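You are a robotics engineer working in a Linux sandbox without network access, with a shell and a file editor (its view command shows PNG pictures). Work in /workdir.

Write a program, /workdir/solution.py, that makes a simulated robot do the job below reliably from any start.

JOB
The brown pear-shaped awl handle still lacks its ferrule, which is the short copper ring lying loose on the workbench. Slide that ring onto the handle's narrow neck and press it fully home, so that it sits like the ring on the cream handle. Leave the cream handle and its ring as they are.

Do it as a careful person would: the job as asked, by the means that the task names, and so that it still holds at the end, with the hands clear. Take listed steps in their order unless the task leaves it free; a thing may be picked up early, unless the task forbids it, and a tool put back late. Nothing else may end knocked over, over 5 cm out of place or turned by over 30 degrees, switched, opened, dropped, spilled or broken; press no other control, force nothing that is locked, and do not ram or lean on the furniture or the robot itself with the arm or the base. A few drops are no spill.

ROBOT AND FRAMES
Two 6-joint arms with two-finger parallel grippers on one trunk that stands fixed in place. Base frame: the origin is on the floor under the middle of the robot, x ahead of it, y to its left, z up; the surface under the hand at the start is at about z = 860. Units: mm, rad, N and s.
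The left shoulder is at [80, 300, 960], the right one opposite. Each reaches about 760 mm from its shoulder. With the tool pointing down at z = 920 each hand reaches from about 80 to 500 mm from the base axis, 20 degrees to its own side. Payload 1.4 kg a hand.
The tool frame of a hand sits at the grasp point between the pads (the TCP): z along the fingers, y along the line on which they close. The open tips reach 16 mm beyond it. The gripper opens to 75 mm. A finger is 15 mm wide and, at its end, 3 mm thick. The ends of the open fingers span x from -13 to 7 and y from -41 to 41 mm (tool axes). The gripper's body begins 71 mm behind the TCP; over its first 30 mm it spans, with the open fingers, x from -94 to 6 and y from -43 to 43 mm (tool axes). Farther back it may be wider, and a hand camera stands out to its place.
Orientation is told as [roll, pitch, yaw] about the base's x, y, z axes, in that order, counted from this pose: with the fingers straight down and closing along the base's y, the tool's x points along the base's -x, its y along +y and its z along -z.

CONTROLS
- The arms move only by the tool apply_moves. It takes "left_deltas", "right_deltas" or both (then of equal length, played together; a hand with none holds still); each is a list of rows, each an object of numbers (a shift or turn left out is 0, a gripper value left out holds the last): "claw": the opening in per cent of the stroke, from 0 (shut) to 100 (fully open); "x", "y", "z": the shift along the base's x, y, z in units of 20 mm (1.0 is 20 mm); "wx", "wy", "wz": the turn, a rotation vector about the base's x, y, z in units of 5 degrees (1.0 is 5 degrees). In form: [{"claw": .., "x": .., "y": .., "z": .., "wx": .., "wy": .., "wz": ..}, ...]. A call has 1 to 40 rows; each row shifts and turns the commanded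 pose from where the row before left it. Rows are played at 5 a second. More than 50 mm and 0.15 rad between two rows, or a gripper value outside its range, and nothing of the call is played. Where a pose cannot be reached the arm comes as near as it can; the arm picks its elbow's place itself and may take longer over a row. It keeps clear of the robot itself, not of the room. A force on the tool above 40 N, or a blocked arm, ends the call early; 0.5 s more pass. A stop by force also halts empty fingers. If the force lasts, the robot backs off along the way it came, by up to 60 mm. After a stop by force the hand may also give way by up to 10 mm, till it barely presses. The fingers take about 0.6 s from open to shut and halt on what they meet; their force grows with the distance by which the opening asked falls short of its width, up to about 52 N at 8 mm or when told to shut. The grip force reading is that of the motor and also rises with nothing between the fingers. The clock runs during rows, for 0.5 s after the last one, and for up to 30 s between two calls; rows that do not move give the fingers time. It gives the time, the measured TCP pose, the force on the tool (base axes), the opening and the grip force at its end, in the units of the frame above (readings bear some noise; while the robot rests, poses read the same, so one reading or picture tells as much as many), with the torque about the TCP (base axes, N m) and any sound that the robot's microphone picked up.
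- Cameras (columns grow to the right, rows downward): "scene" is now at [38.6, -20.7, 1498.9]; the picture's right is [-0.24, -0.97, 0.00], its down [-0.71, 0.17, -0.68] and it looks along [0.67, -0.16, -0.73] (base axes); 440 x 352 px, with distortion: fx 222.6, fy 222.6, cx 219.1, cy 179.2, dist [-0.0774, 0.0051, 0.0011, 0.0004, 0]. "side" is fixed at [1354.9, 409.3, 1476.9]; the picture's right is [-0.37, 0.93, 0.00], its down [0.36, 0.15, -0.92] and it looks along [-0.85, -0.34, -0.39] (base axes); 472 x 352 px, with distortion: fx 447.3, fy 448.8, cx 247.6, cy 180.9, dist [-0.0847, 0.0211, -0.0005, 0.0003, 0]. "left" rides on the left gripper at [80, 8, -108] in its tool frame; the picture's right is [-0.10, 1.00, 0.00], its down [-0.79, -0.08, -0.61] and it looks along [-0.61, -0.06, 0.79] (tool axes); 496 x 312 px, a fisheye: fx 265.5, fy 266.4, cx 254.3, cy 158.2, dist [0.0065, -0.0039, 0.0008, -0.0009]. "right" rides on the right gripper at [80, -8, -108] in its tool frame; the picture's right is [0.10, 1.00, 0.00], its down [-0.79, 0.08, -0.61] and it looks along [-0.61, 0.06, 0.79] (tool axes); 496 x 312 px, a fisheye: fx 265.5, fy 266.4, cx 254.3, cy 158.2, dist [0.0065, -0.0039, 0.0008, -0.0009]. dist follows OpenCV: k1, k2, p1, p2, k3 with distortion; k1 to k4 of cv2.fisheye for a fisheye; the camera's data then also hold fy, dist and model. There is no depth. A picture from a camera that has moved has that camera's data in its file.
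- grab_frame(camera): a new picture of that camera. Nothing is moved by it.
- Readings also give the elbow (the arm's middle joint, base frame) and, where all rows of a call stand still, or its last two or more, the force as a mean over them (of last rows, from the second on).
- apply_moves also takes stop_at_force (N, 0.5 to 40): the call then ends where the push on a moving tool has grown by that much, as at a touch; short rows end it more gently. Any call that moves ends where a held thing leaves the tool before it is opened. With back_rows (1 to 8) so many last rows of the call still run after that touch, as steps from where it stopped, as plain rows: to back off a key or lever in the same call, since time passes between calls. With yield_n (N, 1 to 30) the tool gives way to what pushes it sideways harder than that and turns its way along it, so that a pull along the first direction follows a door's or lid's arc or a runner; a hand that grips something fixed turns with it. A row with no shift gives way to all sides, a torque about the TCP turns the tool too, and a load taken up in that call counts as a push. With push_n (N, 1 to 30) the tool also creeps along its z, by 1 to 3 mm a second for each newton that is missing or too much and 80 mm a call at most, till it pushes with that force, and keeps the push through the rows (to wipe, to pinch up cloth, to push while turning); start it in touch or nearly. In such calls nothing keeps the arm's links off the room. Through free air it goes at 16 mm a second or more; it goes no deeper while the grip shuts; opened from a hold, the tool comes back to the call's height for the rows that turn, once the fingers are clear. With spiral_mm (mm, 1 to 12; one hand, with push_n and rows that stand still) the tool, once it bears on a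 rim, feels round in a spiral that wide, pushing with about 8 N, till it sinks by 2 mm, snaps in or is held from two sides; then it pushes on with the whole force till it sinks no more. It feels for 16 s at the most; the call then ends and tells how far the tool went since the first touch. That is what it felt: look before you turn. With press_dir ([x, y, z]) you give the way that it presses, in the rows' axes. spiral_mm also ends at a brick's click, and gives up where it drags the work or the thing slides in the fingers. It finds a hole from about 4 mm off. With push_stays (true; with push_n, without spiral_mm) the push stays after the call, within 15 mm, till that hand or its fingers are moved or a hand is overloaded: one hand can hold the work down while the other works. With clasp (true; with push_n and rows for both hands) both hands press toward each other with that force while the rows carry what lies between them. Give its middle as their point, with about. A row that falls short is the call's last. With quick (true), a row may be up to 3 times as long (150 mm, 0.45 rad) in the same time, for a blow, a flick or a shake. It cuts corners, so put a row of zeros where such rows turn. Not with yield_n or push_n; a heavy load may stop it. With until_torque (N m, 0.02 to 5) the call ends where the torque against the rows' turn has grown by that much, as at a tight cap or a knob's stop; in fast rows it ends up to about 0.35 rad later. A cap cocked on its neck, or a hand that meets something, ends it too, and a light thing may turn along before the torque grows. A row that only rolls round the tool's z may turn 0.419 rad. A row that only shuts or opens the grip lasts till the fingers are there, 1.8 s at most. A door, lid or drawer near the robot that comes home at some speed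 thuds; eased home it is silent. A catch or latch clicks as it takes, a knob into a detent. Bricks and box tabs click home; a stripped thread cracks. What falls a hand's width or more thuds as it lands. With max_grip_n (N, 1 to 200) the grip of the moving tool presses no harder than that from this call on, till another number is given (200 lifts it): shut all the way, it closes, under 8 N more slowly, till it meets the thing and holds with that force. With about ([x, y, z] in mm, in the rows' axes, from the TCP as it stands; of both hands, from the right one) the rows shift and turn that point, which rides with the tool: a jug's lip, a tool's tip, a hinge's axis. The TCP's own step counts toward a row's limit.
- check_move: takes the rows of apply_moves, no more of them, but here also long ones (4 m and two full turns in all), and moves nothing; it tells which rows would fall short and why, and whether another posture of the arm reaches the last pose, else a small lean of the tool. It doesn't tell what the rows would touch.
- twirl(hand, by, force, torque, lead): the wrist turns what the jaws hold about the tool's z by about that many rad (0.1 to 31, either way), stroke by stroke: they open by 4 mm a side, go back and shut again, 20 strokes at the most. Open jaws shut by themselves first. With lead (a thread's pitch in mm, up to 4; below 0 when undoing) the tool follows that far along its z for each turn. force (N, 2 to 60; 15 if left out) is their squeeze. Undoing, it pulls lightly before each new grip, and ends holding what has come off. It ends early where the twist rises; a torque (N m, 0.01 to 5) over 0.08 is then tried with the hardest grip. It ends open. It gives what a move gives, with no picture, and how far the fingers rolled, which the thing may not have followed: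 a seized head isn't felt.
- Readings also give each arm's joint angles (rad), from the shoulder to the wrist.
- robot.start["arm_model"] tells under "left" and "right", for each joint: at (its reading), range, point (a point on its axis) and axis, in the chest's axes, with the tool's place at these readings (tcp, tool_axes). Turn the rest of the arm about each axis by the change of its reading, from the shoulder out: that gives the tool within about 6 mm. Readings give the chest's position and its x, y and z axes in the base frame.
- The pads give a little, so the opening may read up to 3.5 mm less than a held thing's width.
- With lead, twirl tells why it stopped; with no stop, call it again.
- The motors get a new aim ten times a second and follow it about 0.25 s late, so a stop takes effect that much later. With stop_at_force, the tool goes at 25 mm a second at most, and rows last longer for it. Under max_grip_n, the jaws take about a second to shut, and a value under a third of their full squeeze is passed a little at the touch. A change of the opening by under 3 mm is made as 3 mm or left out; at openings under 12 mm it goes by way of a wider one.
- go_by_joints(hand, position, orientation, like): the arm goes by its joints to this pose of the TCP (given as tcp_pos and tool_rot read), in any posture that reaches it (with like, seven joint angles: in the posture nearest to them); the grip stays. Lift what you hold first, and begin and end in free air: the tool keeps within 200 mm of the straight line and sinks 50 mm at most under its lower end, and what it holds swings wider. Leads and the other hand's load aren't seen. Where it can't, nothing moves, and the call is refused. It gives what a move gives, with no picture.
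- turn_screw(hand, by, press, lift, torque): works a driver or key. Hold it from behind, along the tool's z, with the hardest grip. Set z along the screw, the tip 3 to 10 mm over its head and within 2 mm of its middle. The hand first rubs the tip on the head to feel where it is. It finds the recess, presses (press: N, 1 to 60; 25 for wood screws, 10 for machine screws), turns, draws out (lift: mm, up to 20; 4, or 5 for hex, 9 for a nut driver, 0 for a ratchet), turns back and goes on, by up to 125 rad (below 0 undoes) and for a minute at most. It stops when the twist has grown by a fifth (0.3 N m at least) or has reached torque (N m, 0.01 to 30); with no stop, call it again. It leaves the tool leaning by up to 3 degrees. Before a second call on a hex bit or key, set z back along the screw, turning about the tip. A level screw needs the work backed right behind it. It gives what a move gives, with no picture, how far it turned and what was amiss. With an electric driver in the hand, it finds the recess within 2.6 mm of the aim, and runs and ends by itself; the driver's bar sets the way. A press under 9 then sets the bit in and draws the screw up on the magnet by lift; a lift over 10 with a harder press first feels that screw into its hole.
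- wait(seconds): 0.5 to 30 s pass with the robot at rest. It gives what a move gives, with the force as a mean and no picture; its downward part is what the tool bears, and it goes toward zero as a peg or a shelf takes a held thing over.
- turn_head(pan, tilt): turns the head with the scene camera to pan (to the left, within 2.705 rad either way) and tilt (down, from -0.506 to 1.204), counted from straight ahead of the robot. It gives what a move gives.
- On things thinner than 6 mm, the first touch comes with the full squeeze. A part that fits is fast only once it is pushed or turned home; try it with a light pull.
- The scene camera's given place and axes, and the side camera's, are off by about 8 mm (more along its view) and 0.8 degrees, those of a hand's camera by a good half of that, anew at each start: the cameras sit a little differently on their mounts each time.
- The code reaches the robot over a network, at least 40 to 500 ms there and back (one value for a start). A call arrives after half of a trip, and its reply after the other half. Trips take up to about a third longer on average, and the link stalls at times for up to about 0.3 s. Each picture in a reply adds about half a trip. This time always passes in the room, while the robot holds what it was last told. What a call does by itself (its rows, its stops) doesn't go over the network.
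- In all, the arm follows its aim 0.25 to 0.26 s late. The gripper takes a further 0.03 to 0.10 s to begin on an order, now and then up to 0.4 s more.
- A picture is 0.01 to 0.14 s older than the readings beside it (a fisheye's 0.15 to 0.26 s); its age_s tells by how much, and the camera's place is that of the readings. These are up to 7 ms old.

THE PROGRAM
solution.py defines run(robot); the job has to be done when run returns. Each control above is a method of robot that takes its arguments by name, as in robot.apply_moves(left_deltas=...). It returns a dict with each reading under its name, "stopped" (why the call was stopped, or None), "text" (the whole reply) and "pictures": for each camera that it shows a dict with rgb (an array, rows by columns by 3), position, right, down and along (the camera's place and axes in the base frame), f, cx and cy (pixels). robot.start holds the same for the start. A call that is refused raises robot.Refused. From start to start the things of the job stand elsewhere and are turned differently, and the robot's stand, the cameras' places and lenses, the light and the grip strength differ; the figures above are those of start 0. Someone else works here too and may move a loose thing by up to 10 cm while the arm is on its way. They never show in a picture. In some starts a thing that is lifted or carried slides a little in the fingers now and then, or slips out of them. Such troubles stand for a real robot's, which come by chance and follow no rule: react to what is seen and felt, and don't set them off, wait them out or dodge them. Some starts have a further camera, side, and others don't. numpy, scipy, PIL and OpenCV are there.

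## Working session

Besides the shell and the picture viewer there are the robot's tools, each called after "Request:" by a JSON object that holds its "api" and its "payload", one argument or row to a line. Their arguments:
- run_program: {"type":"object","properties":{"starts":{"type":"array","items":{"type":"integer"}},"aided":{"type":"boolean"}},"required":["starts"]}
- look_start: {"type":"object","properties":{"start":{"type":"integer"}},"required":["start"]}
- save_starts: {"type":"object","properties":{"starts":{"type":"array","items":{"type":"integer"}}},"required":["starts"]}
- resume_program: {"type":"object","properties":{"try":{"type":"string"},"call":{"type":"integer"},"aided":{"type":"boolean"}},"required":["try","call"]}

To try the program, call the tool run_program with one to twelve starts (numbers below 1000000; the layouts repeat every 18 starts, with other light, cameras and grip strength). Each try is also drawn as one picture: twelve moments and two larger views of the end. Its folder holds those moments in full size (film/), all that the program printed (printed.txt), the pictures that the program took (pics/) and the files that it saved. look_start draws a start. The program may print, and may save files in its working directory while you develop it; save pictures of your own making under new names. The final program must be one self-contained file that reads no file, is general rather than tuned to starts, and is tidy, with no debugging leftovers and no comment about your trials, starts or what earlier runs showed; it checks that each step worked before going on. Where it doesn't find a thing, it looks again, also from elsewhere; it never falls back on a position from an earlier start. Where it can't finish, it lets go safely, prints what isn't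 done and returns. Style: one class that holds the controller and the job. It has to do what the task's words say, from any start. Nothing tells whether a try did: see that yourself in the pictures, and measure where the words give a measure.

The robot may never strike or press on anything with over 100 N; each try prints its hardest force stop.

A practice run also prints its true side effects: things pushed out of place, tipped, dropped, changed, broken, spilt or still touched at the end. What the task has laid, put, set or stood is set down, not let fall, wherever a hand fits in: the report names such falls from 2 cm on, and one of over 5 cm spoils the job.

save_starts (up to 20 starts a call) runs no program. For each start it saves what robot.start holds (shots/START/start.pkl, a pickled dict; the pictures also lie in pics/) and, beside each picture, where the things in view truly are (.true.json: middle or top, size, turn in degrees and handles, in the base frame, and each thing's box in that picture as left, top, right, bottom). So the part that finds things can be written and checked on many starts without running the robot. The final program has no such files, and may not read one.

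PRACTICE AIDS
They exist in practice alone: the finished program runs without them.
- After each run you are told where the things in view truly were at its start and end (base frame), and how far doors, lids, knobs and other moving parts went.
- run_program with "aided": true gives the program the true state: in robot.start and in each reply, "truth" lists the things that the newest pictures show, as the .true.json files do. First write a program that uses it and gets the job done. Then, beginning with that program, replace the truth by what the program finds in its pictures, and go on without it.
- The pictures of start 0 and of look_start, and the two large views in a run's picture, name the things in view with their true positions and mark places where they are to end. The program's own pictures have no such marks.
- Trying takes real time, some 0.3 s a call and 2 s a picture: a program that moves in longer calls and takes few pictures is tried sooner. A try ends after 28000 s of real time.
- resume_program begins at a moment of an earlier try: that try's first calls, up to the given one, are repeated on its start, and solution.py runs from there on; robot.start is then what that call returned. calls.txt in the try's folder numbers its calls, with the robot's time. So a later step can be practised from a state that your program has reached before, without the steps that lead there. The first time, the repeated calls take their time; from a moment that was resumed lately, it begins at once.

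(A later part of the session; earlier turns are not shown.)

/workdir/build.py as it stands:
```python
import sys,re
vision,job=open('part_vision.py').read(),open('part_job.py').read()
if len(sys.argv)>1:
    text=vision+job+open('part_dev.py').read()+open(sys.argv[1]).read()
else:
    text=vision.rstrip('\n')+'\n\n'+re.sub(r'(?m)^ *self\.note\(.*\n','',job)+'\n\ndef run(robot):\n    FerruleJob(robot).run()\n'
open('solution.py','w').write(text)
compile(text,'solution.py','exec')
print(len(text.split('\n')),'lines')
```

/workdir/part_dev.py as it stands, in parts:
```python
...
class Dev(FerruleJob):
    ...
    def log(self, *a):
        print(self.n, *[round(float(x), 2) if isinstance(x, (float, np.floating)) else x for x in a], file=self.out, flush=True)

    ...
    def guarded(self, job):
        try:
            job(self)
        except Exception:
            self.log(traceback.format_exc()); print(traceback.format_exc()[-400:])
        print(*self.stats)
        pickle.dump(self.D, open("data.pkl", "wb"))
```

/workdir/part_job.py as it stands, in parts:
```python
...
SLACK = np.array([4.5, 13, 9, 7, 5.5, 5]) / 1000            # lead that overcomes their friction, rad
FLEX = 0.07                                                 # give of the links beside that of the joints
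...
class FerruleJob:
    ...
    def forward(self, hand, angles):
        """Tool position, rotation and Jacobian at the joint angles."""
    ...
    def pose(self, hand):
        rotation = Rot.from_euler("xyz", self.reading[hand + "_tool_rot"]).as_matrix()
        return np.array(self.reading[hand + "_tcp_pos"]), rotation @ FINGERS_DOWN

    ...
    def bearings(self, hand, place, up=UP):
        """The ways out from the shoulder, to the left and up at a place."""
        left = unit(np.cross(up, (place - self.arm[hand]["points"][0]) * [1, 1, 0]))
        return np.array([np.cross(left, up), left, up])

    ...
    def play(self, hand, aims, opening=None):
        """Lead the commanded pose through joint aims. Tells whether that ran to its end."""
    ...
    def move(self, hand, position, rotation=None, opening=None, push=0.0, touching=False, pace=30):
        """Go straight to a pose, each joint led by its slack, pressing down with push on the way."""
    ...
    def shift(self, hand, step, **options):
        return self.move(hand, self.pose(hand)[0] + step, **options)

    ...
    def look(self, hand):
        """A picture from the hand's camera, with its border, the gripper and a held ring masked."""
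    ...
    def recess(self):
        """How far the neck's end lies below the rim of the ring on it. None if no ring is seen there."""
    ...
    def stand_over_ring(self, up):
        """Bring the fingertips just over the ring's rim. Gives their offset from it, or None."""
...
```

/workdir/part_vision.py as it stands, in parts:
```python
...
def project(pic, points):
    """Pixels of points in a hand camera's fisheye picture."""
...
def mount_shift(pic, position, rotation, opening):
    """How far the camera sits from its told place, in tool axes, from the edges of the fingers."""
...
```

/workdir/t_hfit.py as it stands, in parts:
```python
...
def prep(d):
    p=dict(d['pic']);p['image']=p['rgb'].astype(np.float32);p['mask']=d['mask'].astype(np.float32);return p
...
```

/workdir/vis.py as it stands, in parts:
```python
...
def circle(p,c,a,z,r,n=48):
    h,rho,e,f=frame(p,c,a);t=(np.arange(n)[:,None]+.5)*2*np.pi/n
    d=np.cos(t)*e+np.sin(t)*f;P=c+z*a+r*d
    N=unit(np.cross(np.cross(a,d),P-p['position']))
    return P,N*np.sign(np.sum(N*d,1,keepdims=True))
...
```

View /workdir/v205.png

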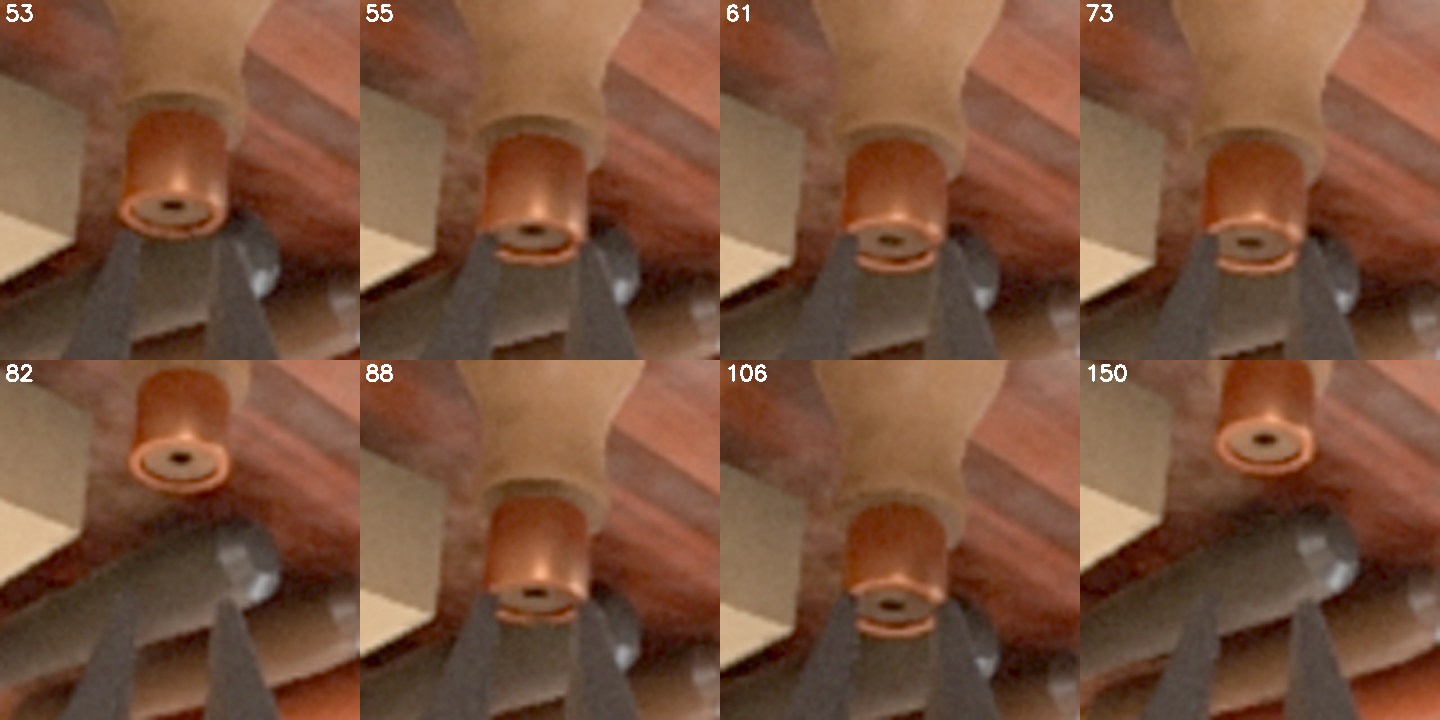

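```bash
cd /workdir && cat > exp36.py <<'E'


class Touchy(Dev):
    def upd(self, r):
        super().upd(r)
        for t in r.get("truth", []):
            if t["name"] == "copper ferrule" and t["centre"][0] < 790: self.full = t

    def press_home(self):
        hand = self.fitter
        up = self.plumb[hand] @ self.bearings(hand, self.handle)
        self.recess()
        for out in (0, 1.5, 3, 4.5, -1, 2.2):
            miss = self.stand_over_ring(up)
            B = self.bearings(hand, self.pose(hand)[0], up)
            self.shift(hand, [out - miss[0], 0, -miss[2] - 1.5] @ B, touching=True, pace=4)
            start, rotation = self.pose(hand)
            angles = self.angles(hand)
            jacobian, load = self.forward(hand, angles)[2], self.load(hand, angles, up)
            aim, now = angles + SLACK * np.tanh(load / 0.001), 0
            for then in (3, 9, 4, 0):
                change = (1 + FLEX) * (then - now) * load
                parts = 3 + abs(then - now) // 4
                self.play(hand, [aim + change * (k + 1) / parts for k in range(parts)])
                aim, now = aim + change, then
                if then in (3, 9):
                    self.look(hand)
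                    self.D[-1].update(out=out, force=then, up=up, handle=self.handle, B=B)
                    self.log("touch", out, now, B @ (self.pose(hand)[0] - start), self.T, self.full if out == 0 else "")
            self.move(hand, start + 22 * up, rotation, pace=8)
            self.recess()
        return None


def run(robot):
    s = Touchy(robot); s.guarded(Dev.run)
E
python3 build.py exp36.py
```

```text
1328 lines
```

Request:
{"api": "run_program", "payload": {
  "starts": [205,223,241,259,277,295],
  "aided": true
}}

```text
start 205: the program ran to its end; ended at 218 s after 156 calls; force stops 0; side effects: none; picture: runs/036_start205/film.png
truly, at the start (base frame, mm): walnut awl handle middle [470.0, 42.0, 900.0], turned 167.0 degrees; caliper slider middle [606.0, -291.0, 864.0], slid to -0.0 (shut 0.0, open 120.0); sliding caliper middle [614.0, -230.0, 863.0], turned 90.0 degrees; copper ferrule middle [430.0, -50.0, 867.0], turned -90.0 degrees; half-inch copper pipe middle [665.0, -245.0, 868.0], turned -89.0 degrees; speed dial middle [582.0, 544.0, 967.0], turned to 0.0 degrees (shut 0.0, open 270.0); spindle gouge middle [761.0, 287.0, 877.0], turned -1.0 degrees; pencil middle [650.0, -80.0, 864.0], turned -5.0 degrees; steel awl shaft middle [719.0, -220.0, 862.0], turned 0.0 degrees; maple blank middle [650.0, 70.0, 880.0], turned 2.0 degrees; lathe switch middle [587.0, 592.0, 965.0], turned to -16.0 degrees (shut -16.0, open 16.0); parting tool middle [761.0, 219.0, 877.0], turned 1.0 degrees; roughing gouge middle [761.0, 355.0, 877.0], turned 2.0 degrees; steel awl shaft middle [770.0, -220.0, 862.0], turned -175.0 degrees; cherry blank middle [655.0, -5.0, 880.0], turned -3.0 degrees; round-nose scraper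 middle [761.0, 151.0, 877.0], turned -2.0 degrees
truly, at the end (base frame, mm): walnut awl handle middle [470.0, 41.0, 900.0], turned 164.0 degrees; caliper slider middle [606.0, -291.0, 864.0], slid to -0.0 (shut 0.0, open 120.0); sliding caliper middle [614.0, -230.0, 863.0], turned 90.0 degrees; copper ferrule middle [470.0, 41.0, 934.0], turned -83.0 degrees; half-inch copper pipe middle [665.0, -245.0, 868.0], turned -89.0 degrees; speed dial middle [582.0, 544.0, 967.0], turned to 0.0 degrees (shut 0.0, open 270.0); spindle gouge middle [761.0, 287.0, 877.0], turned -1.0 degrees; steel awl shaft middle [719.0, -220.0, 862.0], turned 0.0 degrees; maple blank middle [650.0, 70.0, 880.0], turned 2.0 degrees; pencil middle [650.0, -80.0, 864.0], turned -5.0 degrees; parting tool middle [761.0, 219.0, 877.0], turned 1.0 degrees; roughing gouge middle [761.0, 355.0, 877.0], turned 2.0 degrees; steel awl shaft middle [770.0, -220.0, 862.0], turned -175.0 degrees; cherry blank middle [655.0, -5.0, 880.0], turned -3.0 degrees; round-nose scraper middle [761.0, 151.0, 877.0], turned -2.0 degrees; paint brush middle [800.0, -375.0, 868.0], turned 0.0 degrees
truly, parts that move: caliper slider slides from 0 (shut) to 120 (open) mm: -0 at the start, -0 to -0 on the way, -0 at the end; speed dial turns from 0 (shut) to 270 (open) degrees: 0 at the start, 0 to 0 on the way, 0 at the end; lathe switch turns from -16 (shut) to 16 (open) degrees: -16 at the start, -16 to -16 on the way, -16 at the end
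The ring is pressed home.
8/4:-1 9/6:-9 r1.8 r1.7 r1.7 r-1.0 r1.7 r1.2 r1.6

start 223: the program ran to its end; ended at 188 s after 145 calls; force stops 0; side effects: none; picture: runs/036_start223/film.png
truly, at the start (base frame, mm): walnut awl handle middle [470.0, 42.0, 900.0], turned 167.0 degrees; caliper slider middle [606.0, -291.0, 864.0], slid to -0.0 (shut 0.0, open 120.0); sliding caliper middle [614.0, -230.0, 863.0], turned 90.0 degrees; copper ferrule middle [430.0, -50.0, 867.0], turned -90.0 degrees; half-inch copper pipe middle [665.0, -245.0, 868.0], turned -89.0 degrees; speed dial middle [582.0, 544.0, 967.0], turned to 0.0 degrees (shut 0.0, open 270.0); spindle gouge middle [761.0, 287.0, 877.0], turned -1.0 degrees; pencil middle [650.0, -80.0, 864.0], turned -5.0 degrees; steel awl shaft middle [719.0, -220.0, 862.0], turned 0.0 degrees; maple blank middle [650.0, 70.0, 880.0], turned 2.0 degrees; lathe switch middle [587.0, 592.0, 965.0], turned to -16.0 degrees (shut -16.0, open 16.0); parting tool middle [761.0, 219.0, 877.0], turned 1.0 degrees; roughing gouge middle [761.0, 355.0, 877.0], turned 2.0 degrees; steel awl shaft middle [770.0, -220.0, 862.0], turned -175.0 degrees; cherry blank middle [655.0, -5.0, 880.0], turned -3.0 degrees; round-nose scraper middle [761.0, 151.0, 877.0], turned -2.0 degrees
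truly, at the end (base frame, mm): walnut awl handle middle [470.0, 43.0, 900.0], turned 167.0 degrees; caliper slider middle [606.0, -291.0, 864.0], slid to -0.0 (shut 0.0, open 120.0); sliding caliper middle [614.0, -230.0, 863.0], turned 90.0 degrees; copper ferrule middle [470.0, 42.0, 934.0], turned -65.0 degrees; half-inch copper pipe middle [665.0, -245.0, 868.0], turned -89.0 degrees; speed dial middle [582.0, 544.0, 967.0], turned to 0.0 degrees (shut 0.0, open 270.0); spindle gouge middle [761.0, 287.0, 877.0], turned -1.0 degrees; maple blank middle [650.0, 70.0, 880.0], turned 2.0 degrees; steel awl shaft middle [719.0, -220.0, 862.0], turned 0.0 degrees; pencil middle [650.0, -80.0, 864.0], turned -5.0 degrees; lathe switch middle [587.0, 592.0, 965.0], turned to -16.0 degrees (shut -16.0, open 16.0); parting tool middle [761.0, 219.0, 877.0], turned 1.0 degrees; roughing gouge middle [761.0, 355.0, 877.0], turned 2.0 degrees; steel awl shaft middle [770.0, -220.0, 862.0], turned -175.0 degrees; cherry blank middle [655.0, -5.0, 880.0], turned -3.0 degrees; round-nose scraper middle [761.0, 151.0, 877.0], turned -2.0 degrees
truly, parts that move: caliper slider slides from 0 (shut) to 120 (open) mm: -0 at the start, -0 to -0 on the way, -0 at the end; speed dial turns from 0 (shut) to 270 (open) degrees: 0 at the start, 0 to 0 on the way, 0 at the end; lathe switch turns from -16 (shut) to 16 (open) degrees: -16 at the start, -16 to -16 on the way, -16 at the end
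The ring is pressed home.
8/4:-11 r1.6 r1.3 r1.4 r-1.5 r1.6 r1.8 r1.3

start 241: the program ran to its end; ended at 210 s after 145 calls; force stops 0; side effects: none; picture: runs/036_start241/film.png
truly, at the start (base frame, mm): walnut awl handle middle [470.0, 42.0, 900.0], turned 167.0 degrees; caliper slider middle [606.0, -291.0, 864.0], slid to -0.0 (shut 0.0, open 120.0); sliding caliper middle [614.0, -230.0, 863.0], turned 90.0 degrees; copper ferrule middle [430.0, -50.0, 867.0], turned -90.0 degrees; half-inch copper pipe middle [665.0, -245.0, 868.0], turned -89.0 degrees; speed dial middle [582.0, 544.0, 967.0], turned to 0.0 degrees (shut 0.0, open 270.0); spindle gouge middle [761.0, 287.0, 877.0], turned -1.0 degrees; pencil middle [650.0, -80.0, 864.0], turned -5.0 degrees; steel awl shaft middle [719.0, -220.0, 862.0], turned 0.0 degrees; maple blank middle [650.0, 70.0, 880.0], turned 2.0 degrees; lathe switch middle [587.0, 592.0, 965.0], turned to -16.0 degrees (shut -16.0, open 16.0); parting tool middle [761.0, 219.0, 877.0], turned 1.0 degrees; roughing gouge middle [761.0, 355.0, 877.0], turned 2.0 degrees; steel awl shaft middle [770.0, -220.0, 862.0], turned -175.0 degrees; cherry blank middle [655.0, -5.0, 880.0], turned -3.0 degrees; round-nose scraper middle [761.0, 151.0, 877.0], turned -2.0 degrees
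truly, at the end (base frame, mm): walnut awl handle middle [471.0, 43.0, 900.0], turned 164.0 degrees; caliper slider middle [606.0, -291.0, 864.0], slid to -0.0 (shut 0.0, open 120.0); sliding caliper middle [614.0, -230.0, 863.0], turned 90.0 degrees; copper ferrule middle [470.0, 43.0, 934.0], turned -80.0 degrees; half-inch copper pipe middle [665.0, -245.0, 868.0], turned -89.0 degrees; speed dial middle [582.0, 544.0, 967.0], turned to 0.0 degrees (shut 0.0, open 270.0); spindle gouge middle [761.0, 287.0, 877.0], turned -1.0 degrees; steel awl shaft middle [719.0, -220.0, 862.0], turned 0.0 degrees; maple blank middle [650.0, 70.0, 880.0], turned 2.0 degrees; pencil middle [650.0, -80.0, 864.0], turned -5.0 degrees; lathe switch middle [587.0, 592.0, 965.0], turned to -16.0 degrees (shut -16.0, open 16.0); parting tool middle [761.0, 219.0, 877.0], turned 1.0 degrees; roughing gouge middle [761.0, 355.0, 877.0], turned 2.0 degrees; steel awl shaft middle [770.0, -220.0, 862.0], turned -175.0 degrees; cherry blank middle [655.0, -5.0, 880.0], turned -3.0 degrees; round-nose scraper middle [761.0, 151.0, 877.0], turned -2.0 degrees
truly, parts that move: caliper slider slides from 0 (shut) to 120 (open) mm: -0 at the start, -0 to -0 on the way, -0 at the end; speed dial turns from 0 (shut) to 270 (open) degrees: 0 at the start, 0 to 0 on the way, 0 at the end; lathe switch turns from -16 (shut) to 16 (open) degrees: -16 at the start, -16 to -16 on the way, -16 at the end
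The ring is pressed home.
8/4:-10 r1.4 r-1.1 r1.7 r1.7 r-0.9 r-1.0 r-1.2

start 259: the program ran to its end; ended at 133 s after 109 calls; force stops 0; side effects: walnut awl handle tipped; ferrule tipped; walnut awl handle was pushed out of place; picture: runs/036_start259/film.png
truly, at the start (base frame, mm): walnut awl handle middle [470.0, 42.0, 900.0], turned 167.0 degrees; caliper slider middle [606.0, -291.0, 864.0], slid to -0.0 (shut 0.0, open 120.0); sliding caliper middle [614.0, -230.0, 863.0], turned 90.0 degrees; copper ferrule middle [430.0, -50.0, 867.0], turned -90.0 degrees; half-inch copper pipe middle [665.0, -245.0, 868.0], turned -89.0 degrees; speed dial middle [582.0, 544.0, 967.0], turned to 0.0 degrees (shut 0.0, open 270.0); spindle gouge middle [761.0, 287.0, 877.0], turned -1.0 degrees; pencil middle [650.0, -80.0, 864.0], turned -5.0 degrees; steel awl shaft middle [719.0, -220.0, 862.0], turned 0.0 degrees; maple blank middle [650.0, 70.0, 880.0], turned 2.0 degrees; lathe switch middle [587.0, 592.0, 965.0], turned to -16.0 degrees (shut -16.0, open 16.0); parting tool middle [761.0, 219.0, 877.0], turned 1.0 degrees; roughing gouge middle [761.0, 355.0, 877.0], turned 2.0 degrees; steel awl shaft middle [770.0, -220.0, 862.0], turned -175.0 degrees; cherry blank middle [655.0, -5.0, 880.0], turned -3.0 degrees; round-nose scraper middle [761.0, 151.0, 877.0], turned -2.0 degrees
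truly, at the end (base frame, mm): walnut awl handle middle [414.0, 7.0, 875.0], turned 115.0 degrees; copper ferrule middle [383.0, -15.0, 869.0], turned -54.0 degrees; maple blank middle [650.0, 70.0, 880.0], turned 2.0 degrees; cherry blank middle [655.0, -5.0, 880.0], turned -3.0 degrees; pencil middle [650.0, -80.0, 864.0], turned -5.0 degrees; speed dial middle [582.0, 544.0, 967.0], turned to 0.0 degrees (shut 0.0, open 270.0); spindle gouge middle [761.0, 287.0, 877.0], turned -1.0 degrees; round-nose scraper middle [761.0, 151.0, 877.0], turned -2.0 degrees; sliding caliper middle [614.0, -230.0, 863.0], turned 90.0 degrees; parting tool middle [761.0, 219.0, 877.0], turned 1.0 degrees; copper ferrule middle [810.0, -10.0, 933.0], turned -90.0 degrees; lathe switch middle [587.0, 592.0, 965.0], turned to -16.0 degrees (shut -16.0, open 16.0); maple awl handle middle [810.0, -10.0, 900.0], turned -90.0 degrees; half-inch copper pipe middle [665.0, -245.0, 868.0], turned -89.0 degrees; steel awl shaft middle [719.0, -220.0, 862.0], turned 0.0 degrees; caliper slider middle [606.0, -291.0, 864.0], slid to -0.0 (shut 0.0, open 120.0)
truly, parts that move: caliper slider slides from 0 (shut) to 120 (open) mm: -0 at the start, -0 to -0 on the way, -0 at the end; speed dial turns from 0 (shut) to 270 (open) degrees: 0 at the start, 0 to 0 on the way, 0 at the end; lathe switch turns from -16 (shut) to 16 (open) degrees: -16 at the start, -16 to -16 on the way, -16 at the end
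py", line 1178, in fit_ferrule
    or self.put_ring_on() or self.press_home())
                             ~~~~~~~~~~~~~~~^^
  File "solution.py", line 1242, in g
    r = f(*a, **k)
  File "solution.py", line 1307, in press_home
    self.shift(hand, [out - miss[0], 0, -miss[2] - 1.5] @ B, touching=True, pace=4)
                            ~~~~^^^
TypeError: 'NoneType' object is not subscriptable

8/4:-10 r1.4 r1.6 r1.8 r1.2

start 277: the program ran to its end; ended at 128 s after 102 calls; force stops 0; side effects: walnut awl handle tipped; ferrule tipped; walnut awl handle was pushed out of place; picture: runs/036_start277/film.png
truly, at the start (base frame, mm): walnut awl handle middle [470.0, 42.0, 900.0], turned 167.0 degrees; caliper slider middle [606.0, -291.0, 864.0], slid to -0.0 (shut 0.0, open 120.0); sliding caliper middle [614.0, -230.0, 863.0], turned 90.0 degrees; copper ferrule middle [430.0, -50.0, 867.0], turned -90.0 degrees; half-inch copper pipe middle [665.0, -245.0, 868.0], turned -89.0 degrees; speed dial middle [582.0, 544.0, 967.0], turned to 0.0 degrees (shut 0.0, open 270.0); pencil middle [650.0, -80.0, 864.0], turned -5.0 degrees; spindle gouge middle [761.0, 287.0, 877.0], turned -1.0 degrees; steel awl shaft middle [719.0, -220.0, 862.0], turned 0.0 degrees; maple blank middle [650.0, 70.0, 880.0], turned 2.0 degrees; lathe switch middle [587.0, 592.0, 965.0], turned to -16.0 degrees (shut -16.0, open 16.0); parting tool middle [761.0, 219.0, 877.0], turned 1.0 degrees; roughing gouge middle [761.0, 355.0, 877.0], turned 2.0 degrees; steel awl shaft middle [770.0, -220.0, 862.0], turned -175.0 degrees; cherry blank middle [655.0, -5.0, 880.0], turned -3.0 degrees; round-nose scraper middle [761.0, 151.0, 877.0], turned -2.0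 degrees
truly, at the end (base frame, mm): walnut awl handle middle [419.0, 7.0, 875.0], turned 115.0 degrees; copper ferrule middle [391.0, -13.0, 869.0], turned -44.0 degrees; maple blank middle [650.0, 70.0, 880.0], turned 2.0 degrees; cherry blank middle [655.0, -5.0, 880.0], turned -3.0 degrees; pencil middle [650.0, -80.0, 864.0], turned -5.0 degrees; speed dial middle [582.0, 544.0, 967.0], turned to 0.0 degrees (shut 0.0, open 270.0); spindle gouge middle [761.0, 287.0, 877.0], turned -1.0 degrees; round-nose scraper middle [761.0, 151.0, 877.0], turned -2.0 degrees; sliding caliper middle [614.0, -230.0, 863.0], turned 90.0 degrees; copper ferrule middle [810.0, -10.0, 933.0], turned -90.0 degrees; parting tool middle [761.0, 219.0, 877.0], turned 1.0 degrees; lathe switch middle [587.0, 592.0, 965.0], turned to -16.0 degrees (shut -16.0, open 16.0); maple awl handle middle [810.0, -10.0, 900.0], turned -90.0 degrees; half-inch copper pipe middle [665.0, -245.0, 868.0], turned -89.0 degrees; steel awl shaft middle [719.0, -220.0, 862.0], turned 0.0 degrees; caliper slider middle [606.0, -291.0, 864.0], slid to -0.0 (shut 0.0, open 120.0)
truly, parts that move: caliper slider slides from 0 (shut) to 120 (open) mm: -0 at the start, -0 to -0 on the way, -0 at the end; speed dial turns from 0 (shut) to 270 (open) degrees: 0 at the start, 0 to 0 on the way, 0 at the end; lathe switch turns from -16 (shut) to 16 (open) degrees: -16 at the start, -16 to -16 on the way, -16 at the end
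py", line 1178, in fit_ferrule
    or self.put_ring_on() or self.press_home())
                             ~~~~~~~~~~~~~~~^^
  File "solution.py", line 1242, in g
    r = f(*a, **k)
  File "solution.py", line 1307, in press_home
    self.shift(hand, [out - miss[0], 0, -miss[2] - 1.5] @ B, touching=True, pace=4)
                            ~~~~^^^
TypeError: 'NoneType' object is not subscriptable

8/4:1 9/6:-10 r1.4 r1.6 r1.2

start 295: the program ran to its end; ended at 195 s after 141 calls; force stops 0; side effects: none; picture: runs/036_start295/film.png
truly, at the start (base frame, mm): walnut awl handle middle [470.0, 42.0, 900.0], turned 167.0 degrees; caliper slider middle [606.0, -291.0, 864.0], slid to -0.0 (shut 0.0, open 120.0); sliding caliper middle [614.0, -230.0, 863.0], turned 90.0 degrees; copper ferrule middle [430.0, -50.0, 867.0], turned -90.0 degrees; half-inch copper pipe middle [665.0, -245.0, 868.0], turned -89.0 degrees; speed dial middle [582.0, 544.0, 967.0], turned to 0.0 degrees (shut 0.0, open 270.0); spindle gouge middle [761.0, 287.0, 877.0], turned -1.0 degrees; pencil middle [650.0, -80.0, 864.0], turned -5.0 degrees; steel awl shaft middle [719.0, -220.0, 862.0], turned 0.0 degrees; maple blank middle [650.0, 70.0, 880.0], turned 2.0 degrees; lathe switch middle [587.0, 592.0, 965.0], turned to -16.0 degrees (shut -16.0, open 16.0); parting tool middle [761.0, 219.0, 877.0], turned 1.0 degrees; roughing gouge middle [761.0, 355.0, 877.0], turned 2.0 degrees; steel awl shaft middle [770.0, -220.0, 862.0], turned -175.0 degrees; cherry blank middle [655.0, -5.0, 880.0], turned -3.0 degrees; round-nose scraper middle [761.0, 151.0, 877.0], turned -2.0 degrees
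truly, at the end (base frame, mm): walnut awl handle middle [469.0, 40.0, 900.0], turned 165.0 degrees; caliper slider middle [606.0, -291.0, 864.0], slid to -0.0 (shut 0.0, open 120.0); sliding caliper middle [614.0, -230.0, 863.0], turned 90.0 degrees; copper ferrule middle [469.0, 40.0, 934.0], turned -79.0 degrees; half-inch copper pipe middle [665.0, -245.0, 868.0], turned -89.0 degrees; speed dial middle [582.0, 544.0, 967.0], turned to 0.0 degrees (shut 0.0, open 270.0); spindle gouge middle [761.0, 287.0, 877.0], turned -1.0 degrees; steel awl shaft middle [719.0, -220.0, 862.0], turned 0.0 degrees; maple blank middle [650.0, 70.0, 880.0], turned 2.0 degrees; pencil middle [650.0, -80.0, 864.0], turned -5.0 degrees; lathe switch middle [587.0, 592.0, 965.0], turned to -16.0 degrees (shut -16.0, open 16.0); parting tool middle [761.0, 219.0, 877.0], turned 1.0 degrees; roughing gouge middle [761.0, 355.0, 877.0], turned 2.0 degrees; steel awl shaft middle [770.0, -220.0, 862.0], turned -175.0 degrees; cherry blank middle [655.0, -5.0, 880.0], turned -3.0 degrees; round-nose scraper middle [761.0, 151.0, 877.0], turned -2.0 degrees
truly, parts that move: caliper slider slides from 0 (shut) to 120 (open) mm: -0 at the start, -0 to -0 on the way, -0 at the end; speed dial turns from 0 (shut) to 270 (open) degrees: 0 at the start, 0 to 0 on the way, 0 at the end; lathe switch turns from -16 (shut) to 16 (open) degrees: -16 at the start, -16 to -16 on the way, -16 at the end
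The ring is pressed home.
8/4:-10 r1.2 r1.7 r1.5 r1.5 r1.3 r1.8 r1.8
```

```bash
cd /workdir && grep -h "touch 0 3" runs/036_start205/log.txt | cut -c1-700 | head -1; for s in 205 223 241 259 277 295; do echo S$s; grep -h " touch " runs/036_start$s/log.txt | sed -e "s/array//g; s/'//g; s/{name.*//; s/touch//; s/handle://; s/ring://; s/[(){},]//g" | tr -s ' ' | cut -c1-130; done; cat t_hfit.py | head -30
```

```text
67 touch 0 3 [-2.7  0.8 -2.9] {'handle': array([469.,  40., 900.]), 'htilt': 1, 'ring': array([469.,  41., 934.]), 'rtilt': 0} {'name': 'copper ferrule', 'centre': [469.0, 41.0, 934.0], 'size': [17.0, 16.0, 14.0], 'yaw': -82.0, 'tilt': 0, 'foot_top_z': [927.0, 942.0]}
S205
67 0 3 [-2.7 0.8 -2.9] [469. 40. 900.] htilt: 1 [469. 41. 934.] rtilt: 0 
69 0 9 [-8.9 -0.3 -8.1] [469. 40. 900.] htilt: 0 [469. 41. 934.] rtilt: 2 
83 1.5 3 [-1. 0.2 -1.4] [469. 41. 900.] htilt: 0 [469. 40. 935.] rtilt: 3 
85 1.5 9 [-2.2 -0.1 -3.4] [469. 40. 900.] htilt: 1 [469. 40. 934.] rtilt: 4 
99 3 3 [-1.2 0.5 -2.2] [469. 41. 900.] htilt: 0 [469. 41. 934.] rtilt: 1 
101 3 9 [-2.6 0.6 -4.6] [469. 40. 900.] htilt: 0 [469. 40. 934.] rtilt: 4 
115 4.5 3 [-2.1 0.4 -2.8] [469. 41. 900.] htilt: 0 [469. 40. 935.] rtilt: 1 
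117 4.5 9 [-2.6 0.4 -4.5] [469. 41. 900.] htilt: 0 [469. 41. 934.] rtilt: 1 
131 -1 3 [-6.3 -0.5 -6.2] [469. 41. 900.] htilt: 0 [470. 42. 934.] rtilt: 0 
133 -1 9 [-34.6 -0.1 -50.1] [469. 41. 900.] htilt: 0 [470. 41. 934.] rtilt: 0 
147 2.2 3 [-0.2 0.5 -1.3] [470. 41. 900.] htilt: 0 [470. 41. 934.] rtilt: 1 
149 2.2 9 [-1.2 1.2 -3.4] [470. 41. 900.] htilt: 0 [470. 41. 934.] rtilt: 2 
S223
60 0 3 [-1.5 1.2 -2.1] [469. 42. 900.] htilt: 0 [469. 42. 935.] rtilt: 3 
62 0 9 [-2.6 1.6 -4. ] [469. 42. 900.] htilt: 0 [469. 42. 934.] rtilt: 4 
74 1.5 3 [-0.8 0.4 -1.5] [469. 42. 900.] htilt: 0 [469. 42. 934.] rtilt: 0 
76 1.5 9 [-2.3 1.6 -5. ] [469. 42. 900.] htilt: 0 [469. 41. 934.] rtilt: 0 
90 3 3 [-0.5 0.5 -1.6] [469. 42. 900.] htilt: 0 [469. 42. 934.] rtilt: 0 
92 3 9 [-0.6 0.6 -3.3] [469. 42. 900.] htilt: 0 [469. 42. 934.] rtilt: 1 
104 4.5 3 [-0.6 -0.1 -2.5] [469. 42. 900.] htilt: 0 [469. 42. 934.] rtilt: 1 
106 4.5 9 [-2. -0. -4.] [469. 42. 900.] htilt: 0 [469. 42. 934.] rtilt: 0 
120 -1 3 [-1.4 0.5 -1.5] [469. 42. 900.] htilt: 0 [469. 42. 934.] rtilt: 0 
122 -1 9 [-1.4 0.6 -3.4] [469. 42. 900.] htilt: 0 [470. 43. 934.] rtilt: 0 
136 2.2 3 [-2.5 0.7 -1.3] [470. 43. 900.] htilt: 1 [471. 43. 935.] rtilt: 2 
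138 2.2 9 [-4. 0.1 -3. ] [470. 43. 900.] htilt: 1 [470. 43. 934.] rtilt: 1 
S241
58 0 3 [ 0.6 -0.2 -1.3] [470. 42. 900.] htilt: 1 [471. 43. 934.] rtilt: 1 
60 0 9 [-0.7 0.1 -3.3] [470. 42. 900.] htilt: 0 [470. 42. 934.] rtilt: 0 
72 1.5 3 [-0.5 -0.1 -0.6] [470. 43. 900.] htilt: 1 [471. 43. 934.] rtilt: 1 
74 1.5 9 [-1.8 0.2 -2.6] [470. 42. 900.] htilt: 0 [470. 43. 934.] rtilt: 0 
88 3 3 [-2.4 0.4 -1.3] [470. 43. 900.] htilt: 0 [470. 43. 934.] rtilt: 0 
90 3 9 [-3.2 1. -3.5] [470. 43. 900.] htilt: 0 [470. 43. 934.] rtilt: 1 
104 4.5 3 [-0.5 0.6 -0.9] [470. 43. 900.] htilt: 0 [470. 42. 934.] rtilt: 0 
106 4.5 9 [-0.4 1. -2.8] [470. 43. 900.] htilt: 0 [470. 43. 934.] rtilt: 1 
120 -1 3 [-0.1 -0.3 -1.6] [470. 43. 900.] htilt: 0 [471. 43. 934.] rtilt: 0 
122 -1 9 [-0.7 0.2 -3.1] [470. 43. 900.] htilt: 0 [471. 43. 934.] rtilt: 0 
136 2.2 3 [ 0. 0.8 -0.8] [471. 43. 900.] htilt: 0 [471. 43. 934.] rtilt: 1 
138 2.2 9 [-0.9 1.3 -2.7] [471. 43. 900.] htilt: 0 [471. 44. 934.] rtilt: 1 
S259
54 0 3 [-1.5 1. -1.5] [468. 40. 900.] htilt: 0 [468. 40. 934.] rtilt: 1 
56 0 9 [-2.2 1.2 -3.2] [468. 40. 900.] htilt: 0 [468. 40. 934.] rtilt: 1 
68 1.5 3 [-1.1 0.4 -0.8] [468. 40. 900.] htilt: 0 [469. 41. 934.] rtilt: 0 
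70 1.5 9 [-1.3 0.3 -2.5] [469. 40. 900.] htilt: 0 [469. 41. 934.] rtilt: 1 
84 3 3 [ 0. 0.3 -1.1] [471. 42. 901.] htilt: 4 [473. 44. 935.] rtilt: 4 
86 3 9 [-4.6 0.3 -3.3] [469. 41. 900.] htilt: 0 [470. 41. 934.] rtilt: 1 
100 4.5 3 [ -8.4 -0.1 -14.1] [462. 35. 902.] htilt: 12 [456. 31. 936.] rtilt: 12 
102 4.5 9 [-29.2 -0. -47.4] [414. 7. 875.] htilt: 101 [383. -15. 869.] rtilt: 92 
S277
63 0 3 [-0.1 0.5 -1.4] [470. 41. 900.] htilt: 1 [470. 41. 935.] rtilt: 1 
65 0 9 [-1.9 0.1 -3.3] [470. 41. 900.] htilt: 0 [470. 41. 934.] rtilt: 1 
77 1.5 3 [ 0.6 0.1 -0.7] [472. 43. 901.] htilt: 5 [475. 45. 935.] rtilt: 5 
79 1.5 9 [-5.9 -0.2 -3.1] [470. 41. 900.] htilt: 0 [471. 41. 934.] rtilt: 1 
93 3 3 [ 0.7 -0.3 -0.9] [470. 41. 900.] htilt: 0 [471. 41. 935.] rtilt: 3 
95 3 9 [-26.4 1.9 -42.8] [433. 17. 889.] htilt: 66 [406. 0. 902.] rtilt: 66 
S295
54 0 3 [-2.5 0.5 -1.7] [467. 38. 900.] htilt: 0 [467. 38. 934.] rtilt: 0 
56 0 9 [-2.6 0.7 -3.9] [467. 39. 900.] htilt: 0 [467. 39. 934.] rtilt: 1 
70 1.5 3 [-0.3 -0.4 -1.1] [469. 40. 900.] htilt: 3 [470. 41. 935.] rtilt: 3 
72 1.5 9 [-4. 0.1 -3.3] [467. 39. 900.] htilt: 0 [468. 39. 934.] rtilt: 0 
86 3 3 [-0.9 -0.2 -0.8] [468. 39. 900.] htilt: 0 [468. 39. 934.] rtilt: 1 
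88 3 9 [-0.8 -0.1 -2.7] [468. 39. 900.] htilt: 0 [468. 40. 934.] rtilt: 2 
102 4.5 3 [ 0.2 0.1 -1. ] [468. 40. 900.] htilt: 1 [469. 40. 935.] rtilt: 2 
104 4.5 9 [-2.3 0.1 -3.3] [468. 39. 900.] htilt: 0 [468. 40. 934.] rtilt: 1 
118 -1 3 [-0.4 -0.1 -1.8] [468. 40. 900.] htilt: 1 [469. 40. 934.] rtilt: 1 
120 -1 9 [-1.7 0.8 -3.7] [468. 39. 900.] htilt: 0 [468. 40. 934.] rtilt: 0 
132 2.2 3 [-1.6 0.5 -1.1] [469. 40. 900.] htilt: 0 [469. 40. 934.] rtilt: 1 
134 2.2 9 [-1.8 0.6 -2.9] [469. 40. 900.] htilt: 1 [469. 41. 934.] rtilt: 1 
import sys,pickle,glob
from part_vision import *
import part_vision as V
np.set_printoptions(suppress=True,precision=1,linewidth=200)
def prep(d):
    p=dict(d['pic']);p['image']=p['rgb'].astype(np.float32);p['mask']=d['mask'].astype(np.float32);return p
def fit2(pic, foot, axis, neck, reach=8, mode='rel', swell=.5, sig=4., last=.8):
    first_middle, first_axis, grown = foot + 40 * axis, axis, 0.
    for width, blur in ((reach, 1.5), (min(reach, 4), 1.0), (2, last), (1.5, last)):
        points, normals = handle_outline(pic, foot, axis, neck)
        if len(points) < 20: return foot, axis, 0.0, 0
        colours = strips(pic, project(pic, points)+grown*normals, normals, width)
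        level_=gaussian_filter1d(colours, 2 * blur + 4, 1) if mode=='rel' else colours.mean(1,keepdims=True)
        change = derivative(colours, blur) / (level_ + 10)
        edge = np.sqrt(change.mean(-1) ** 2 + 6 * np.sum(np.diff(change) ** 2, -1))
        strength = edge / (edge + 0.3)
        if width > 3:
            fall = np.maximum(-derivative(hue(colours), blur), 0); strength += 0.7 * fall / (fall + 0.1)
        middle = foot + 40 * axis
        hinges = np.array(axes_seen(pic, middle, axis)[2:])
        slope = slopes(pic, points, normals, [*np.eye(3), *(np.radians(np.cross(h, points - middle)) for h in hinges)])
        slope=np.c_[slope,np.ones(len(slope))]
        drift = np.r_[middle - first_middle, hinges @ np.degrees(np.cross(first_axis, axis)),grown]
        move = best_move(strength, slope, width, np.array([0.1, 0.1, 0.1, 0.25, 1/sig,1/swell]), drift)
        axis = turn(np.radians(move[3:5] @ hinges)) @ axis; foot = middle + move[:3] - 40 * axis; grown+=move[5]
    on, inside, outside = (on_strips(strength, slope @ move + d).mean() for d in (0, -2.5, 2.5))
    return foot, axis, on - (inside + outside) / 2, grown
if __name__=='__main__':
  for f in sorted(glob.glob('runs/019_*/data.pkl')):
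    D=pickle.load(open(f,'rb'));print(f,'ring ups',[x['fits'][0][2] for x in D if x['tag'].startswith('ring')][:5])
```

```bash
cd /workdir && cat > t_touch.py <<'E'
import pickle, cv2, numpy as np
from t_hfit import prep
from part_vision import *
rows=[]
for s in (205,223,241,259,277,295):
    D=pickle.load(open(f'runs/036_start{s}/data.pkl','rb')); ims=[]
    for d in D:
        if d.get('force')!=3: continue
        p=prep(d); pos,R=d['pose']; tip=pos+R@[5,0,15.5]
        c=np.round(project(p,tip)).astype(int); z=4.2
        im=p['rgb'][c[1]-24:c[1]+24,c[0]-28:c[0]+28,::-1]
        im=cv2.resize(np.clip((im/255.)**0.6*255,0,255).astype(np.uint8),None,fx=z,fy=z,interpolation=cv2.INTER_CUBIC)
        for y in (-6.3,6.3):
            q=(project(p,tip+R[:,1]*y)-c+[28.5,24.5])*z-.5; cv2.circle(im,tuple(np.round(q).astype(int)),1,(0,255,0),-1)
        cv2.putText(im,f"{s}:{d['n']} out {d['out']}",(3,14),0,0.5,(255,255,255),1); ims.append(im)
    while len(ims)<6: ims.append(0*ims[0])
    rows.append(np.hstack(ims))
cv2.imwrite('v205.png',np.vstack(rows))
E
python3 t_touch.py
```

```text
(no output)
```

View /workdir/v205.png

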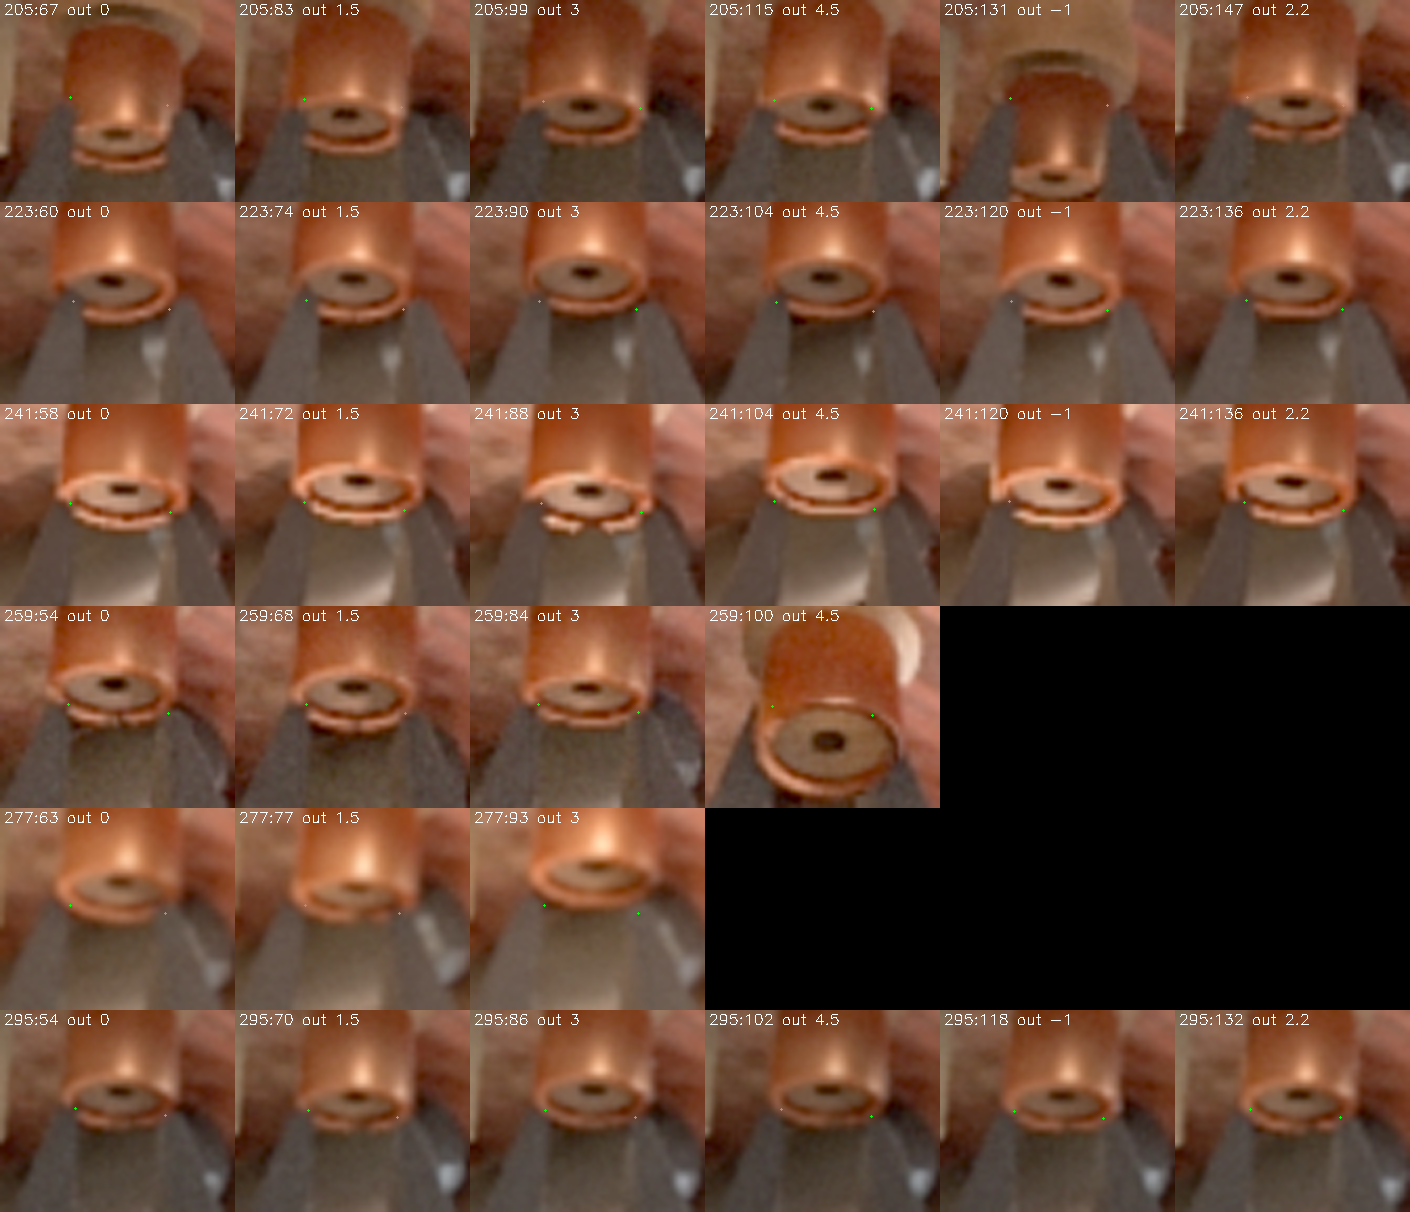

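```bash
cd /workdir && cat > t_cal.py <<'E'
import pickle, cv2, numpy as np, sys, glob
from t_hfit import prep
from part_vision import *
def finger_points(opening):
    points, tangents, outs, kind = [], [], [], []
    for side in (1, -1):
        for z in np.arange(-32, 12.1, 2):
            points.append([np.interp(z, [-32, 12], [-38.2, -7.6]), side * opening / 2, z]); tangents.append([0.57, 0, 0.82]); outs.append([0,-side,0]); kind.append(0)
        for z in np.arange(-43, 12.1, 1.5):
            thickness = np.interp(z, [-41, -26, -11, 4, 16], [19.2, 12.8, 6.7, 4.1, 1.2])
            points.append([6.8, side * (opening / 2 + thickness), z]); tangents.append([0, -side * 0.3, 0.95]); outs.append([0,side,0]); kind.append(1)
        for y in (-0.5, 0, 0.5):
            points.append([5.5, side * (opening / 2 + y), 16]); tangents.append([0, 1, 0]); outs.append([0,0,1]); kind.append(2)
    return [np.array(v,float) for v in (points,tangents,outs,kind)]
if __name__=='__main__':
  ims=[]
  for s in (205,223,277):
    D=pickle.load(open(f'runs/036_start{s}/data.pkl','rb'))
    d=[d for d in D if d['tag'].startswith('press')][0]; d0=[d for d in D if d['cam']==d['cam']][0]
    p=prep(d); pos,R=d['pose']; pts=finger_points(d['width'])[0]
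    z=3; x0,y0=170,115
    im=cv2.resize(np.clip((p['rgb'][y0:y0+170,x0:x0+165,::-1]/255.)**0.5*255,0,255).astype(np.uint8),None,fx=z,fy=z,interpolation=cv2.INTER_CUBIC)
    for q in project(p,pos+pts@R.T): cv2.circle(im,tuple(np.round((q-[x0,y0]+.5)*z-.5).astype(int)),1,(0,255,0),-1)
    p=prep(d0); pos,R=d0['pose']; p['position']=p['position']+R@mount_shift(p,pos,R,d0['width']); pts=finger_points(d0['width'])[0]
    x0,y0=90,115
    im2=cv2.resize(np.clip((p['rgb'][y0:y0+170,x0:x0+320,::-1]/255.)**0.5*255,0,255).astype(np.uint8),None,fx=z,fy=z,interpolation=cv2.INTER_CUBIC)
    for q in project(p,pos+pts@R.T): cv2.circle(im2,tuple(np.round((q-[x0,y0]+.5)*z-.5).astype(int)),1,(0,255,0),-1)
    ims.append(np.hstack([im,im2]))
  cv2.imwrite('v205.png',np.vstack(ims))
E
python3 t_cal.py
```

```text
(no output)
```

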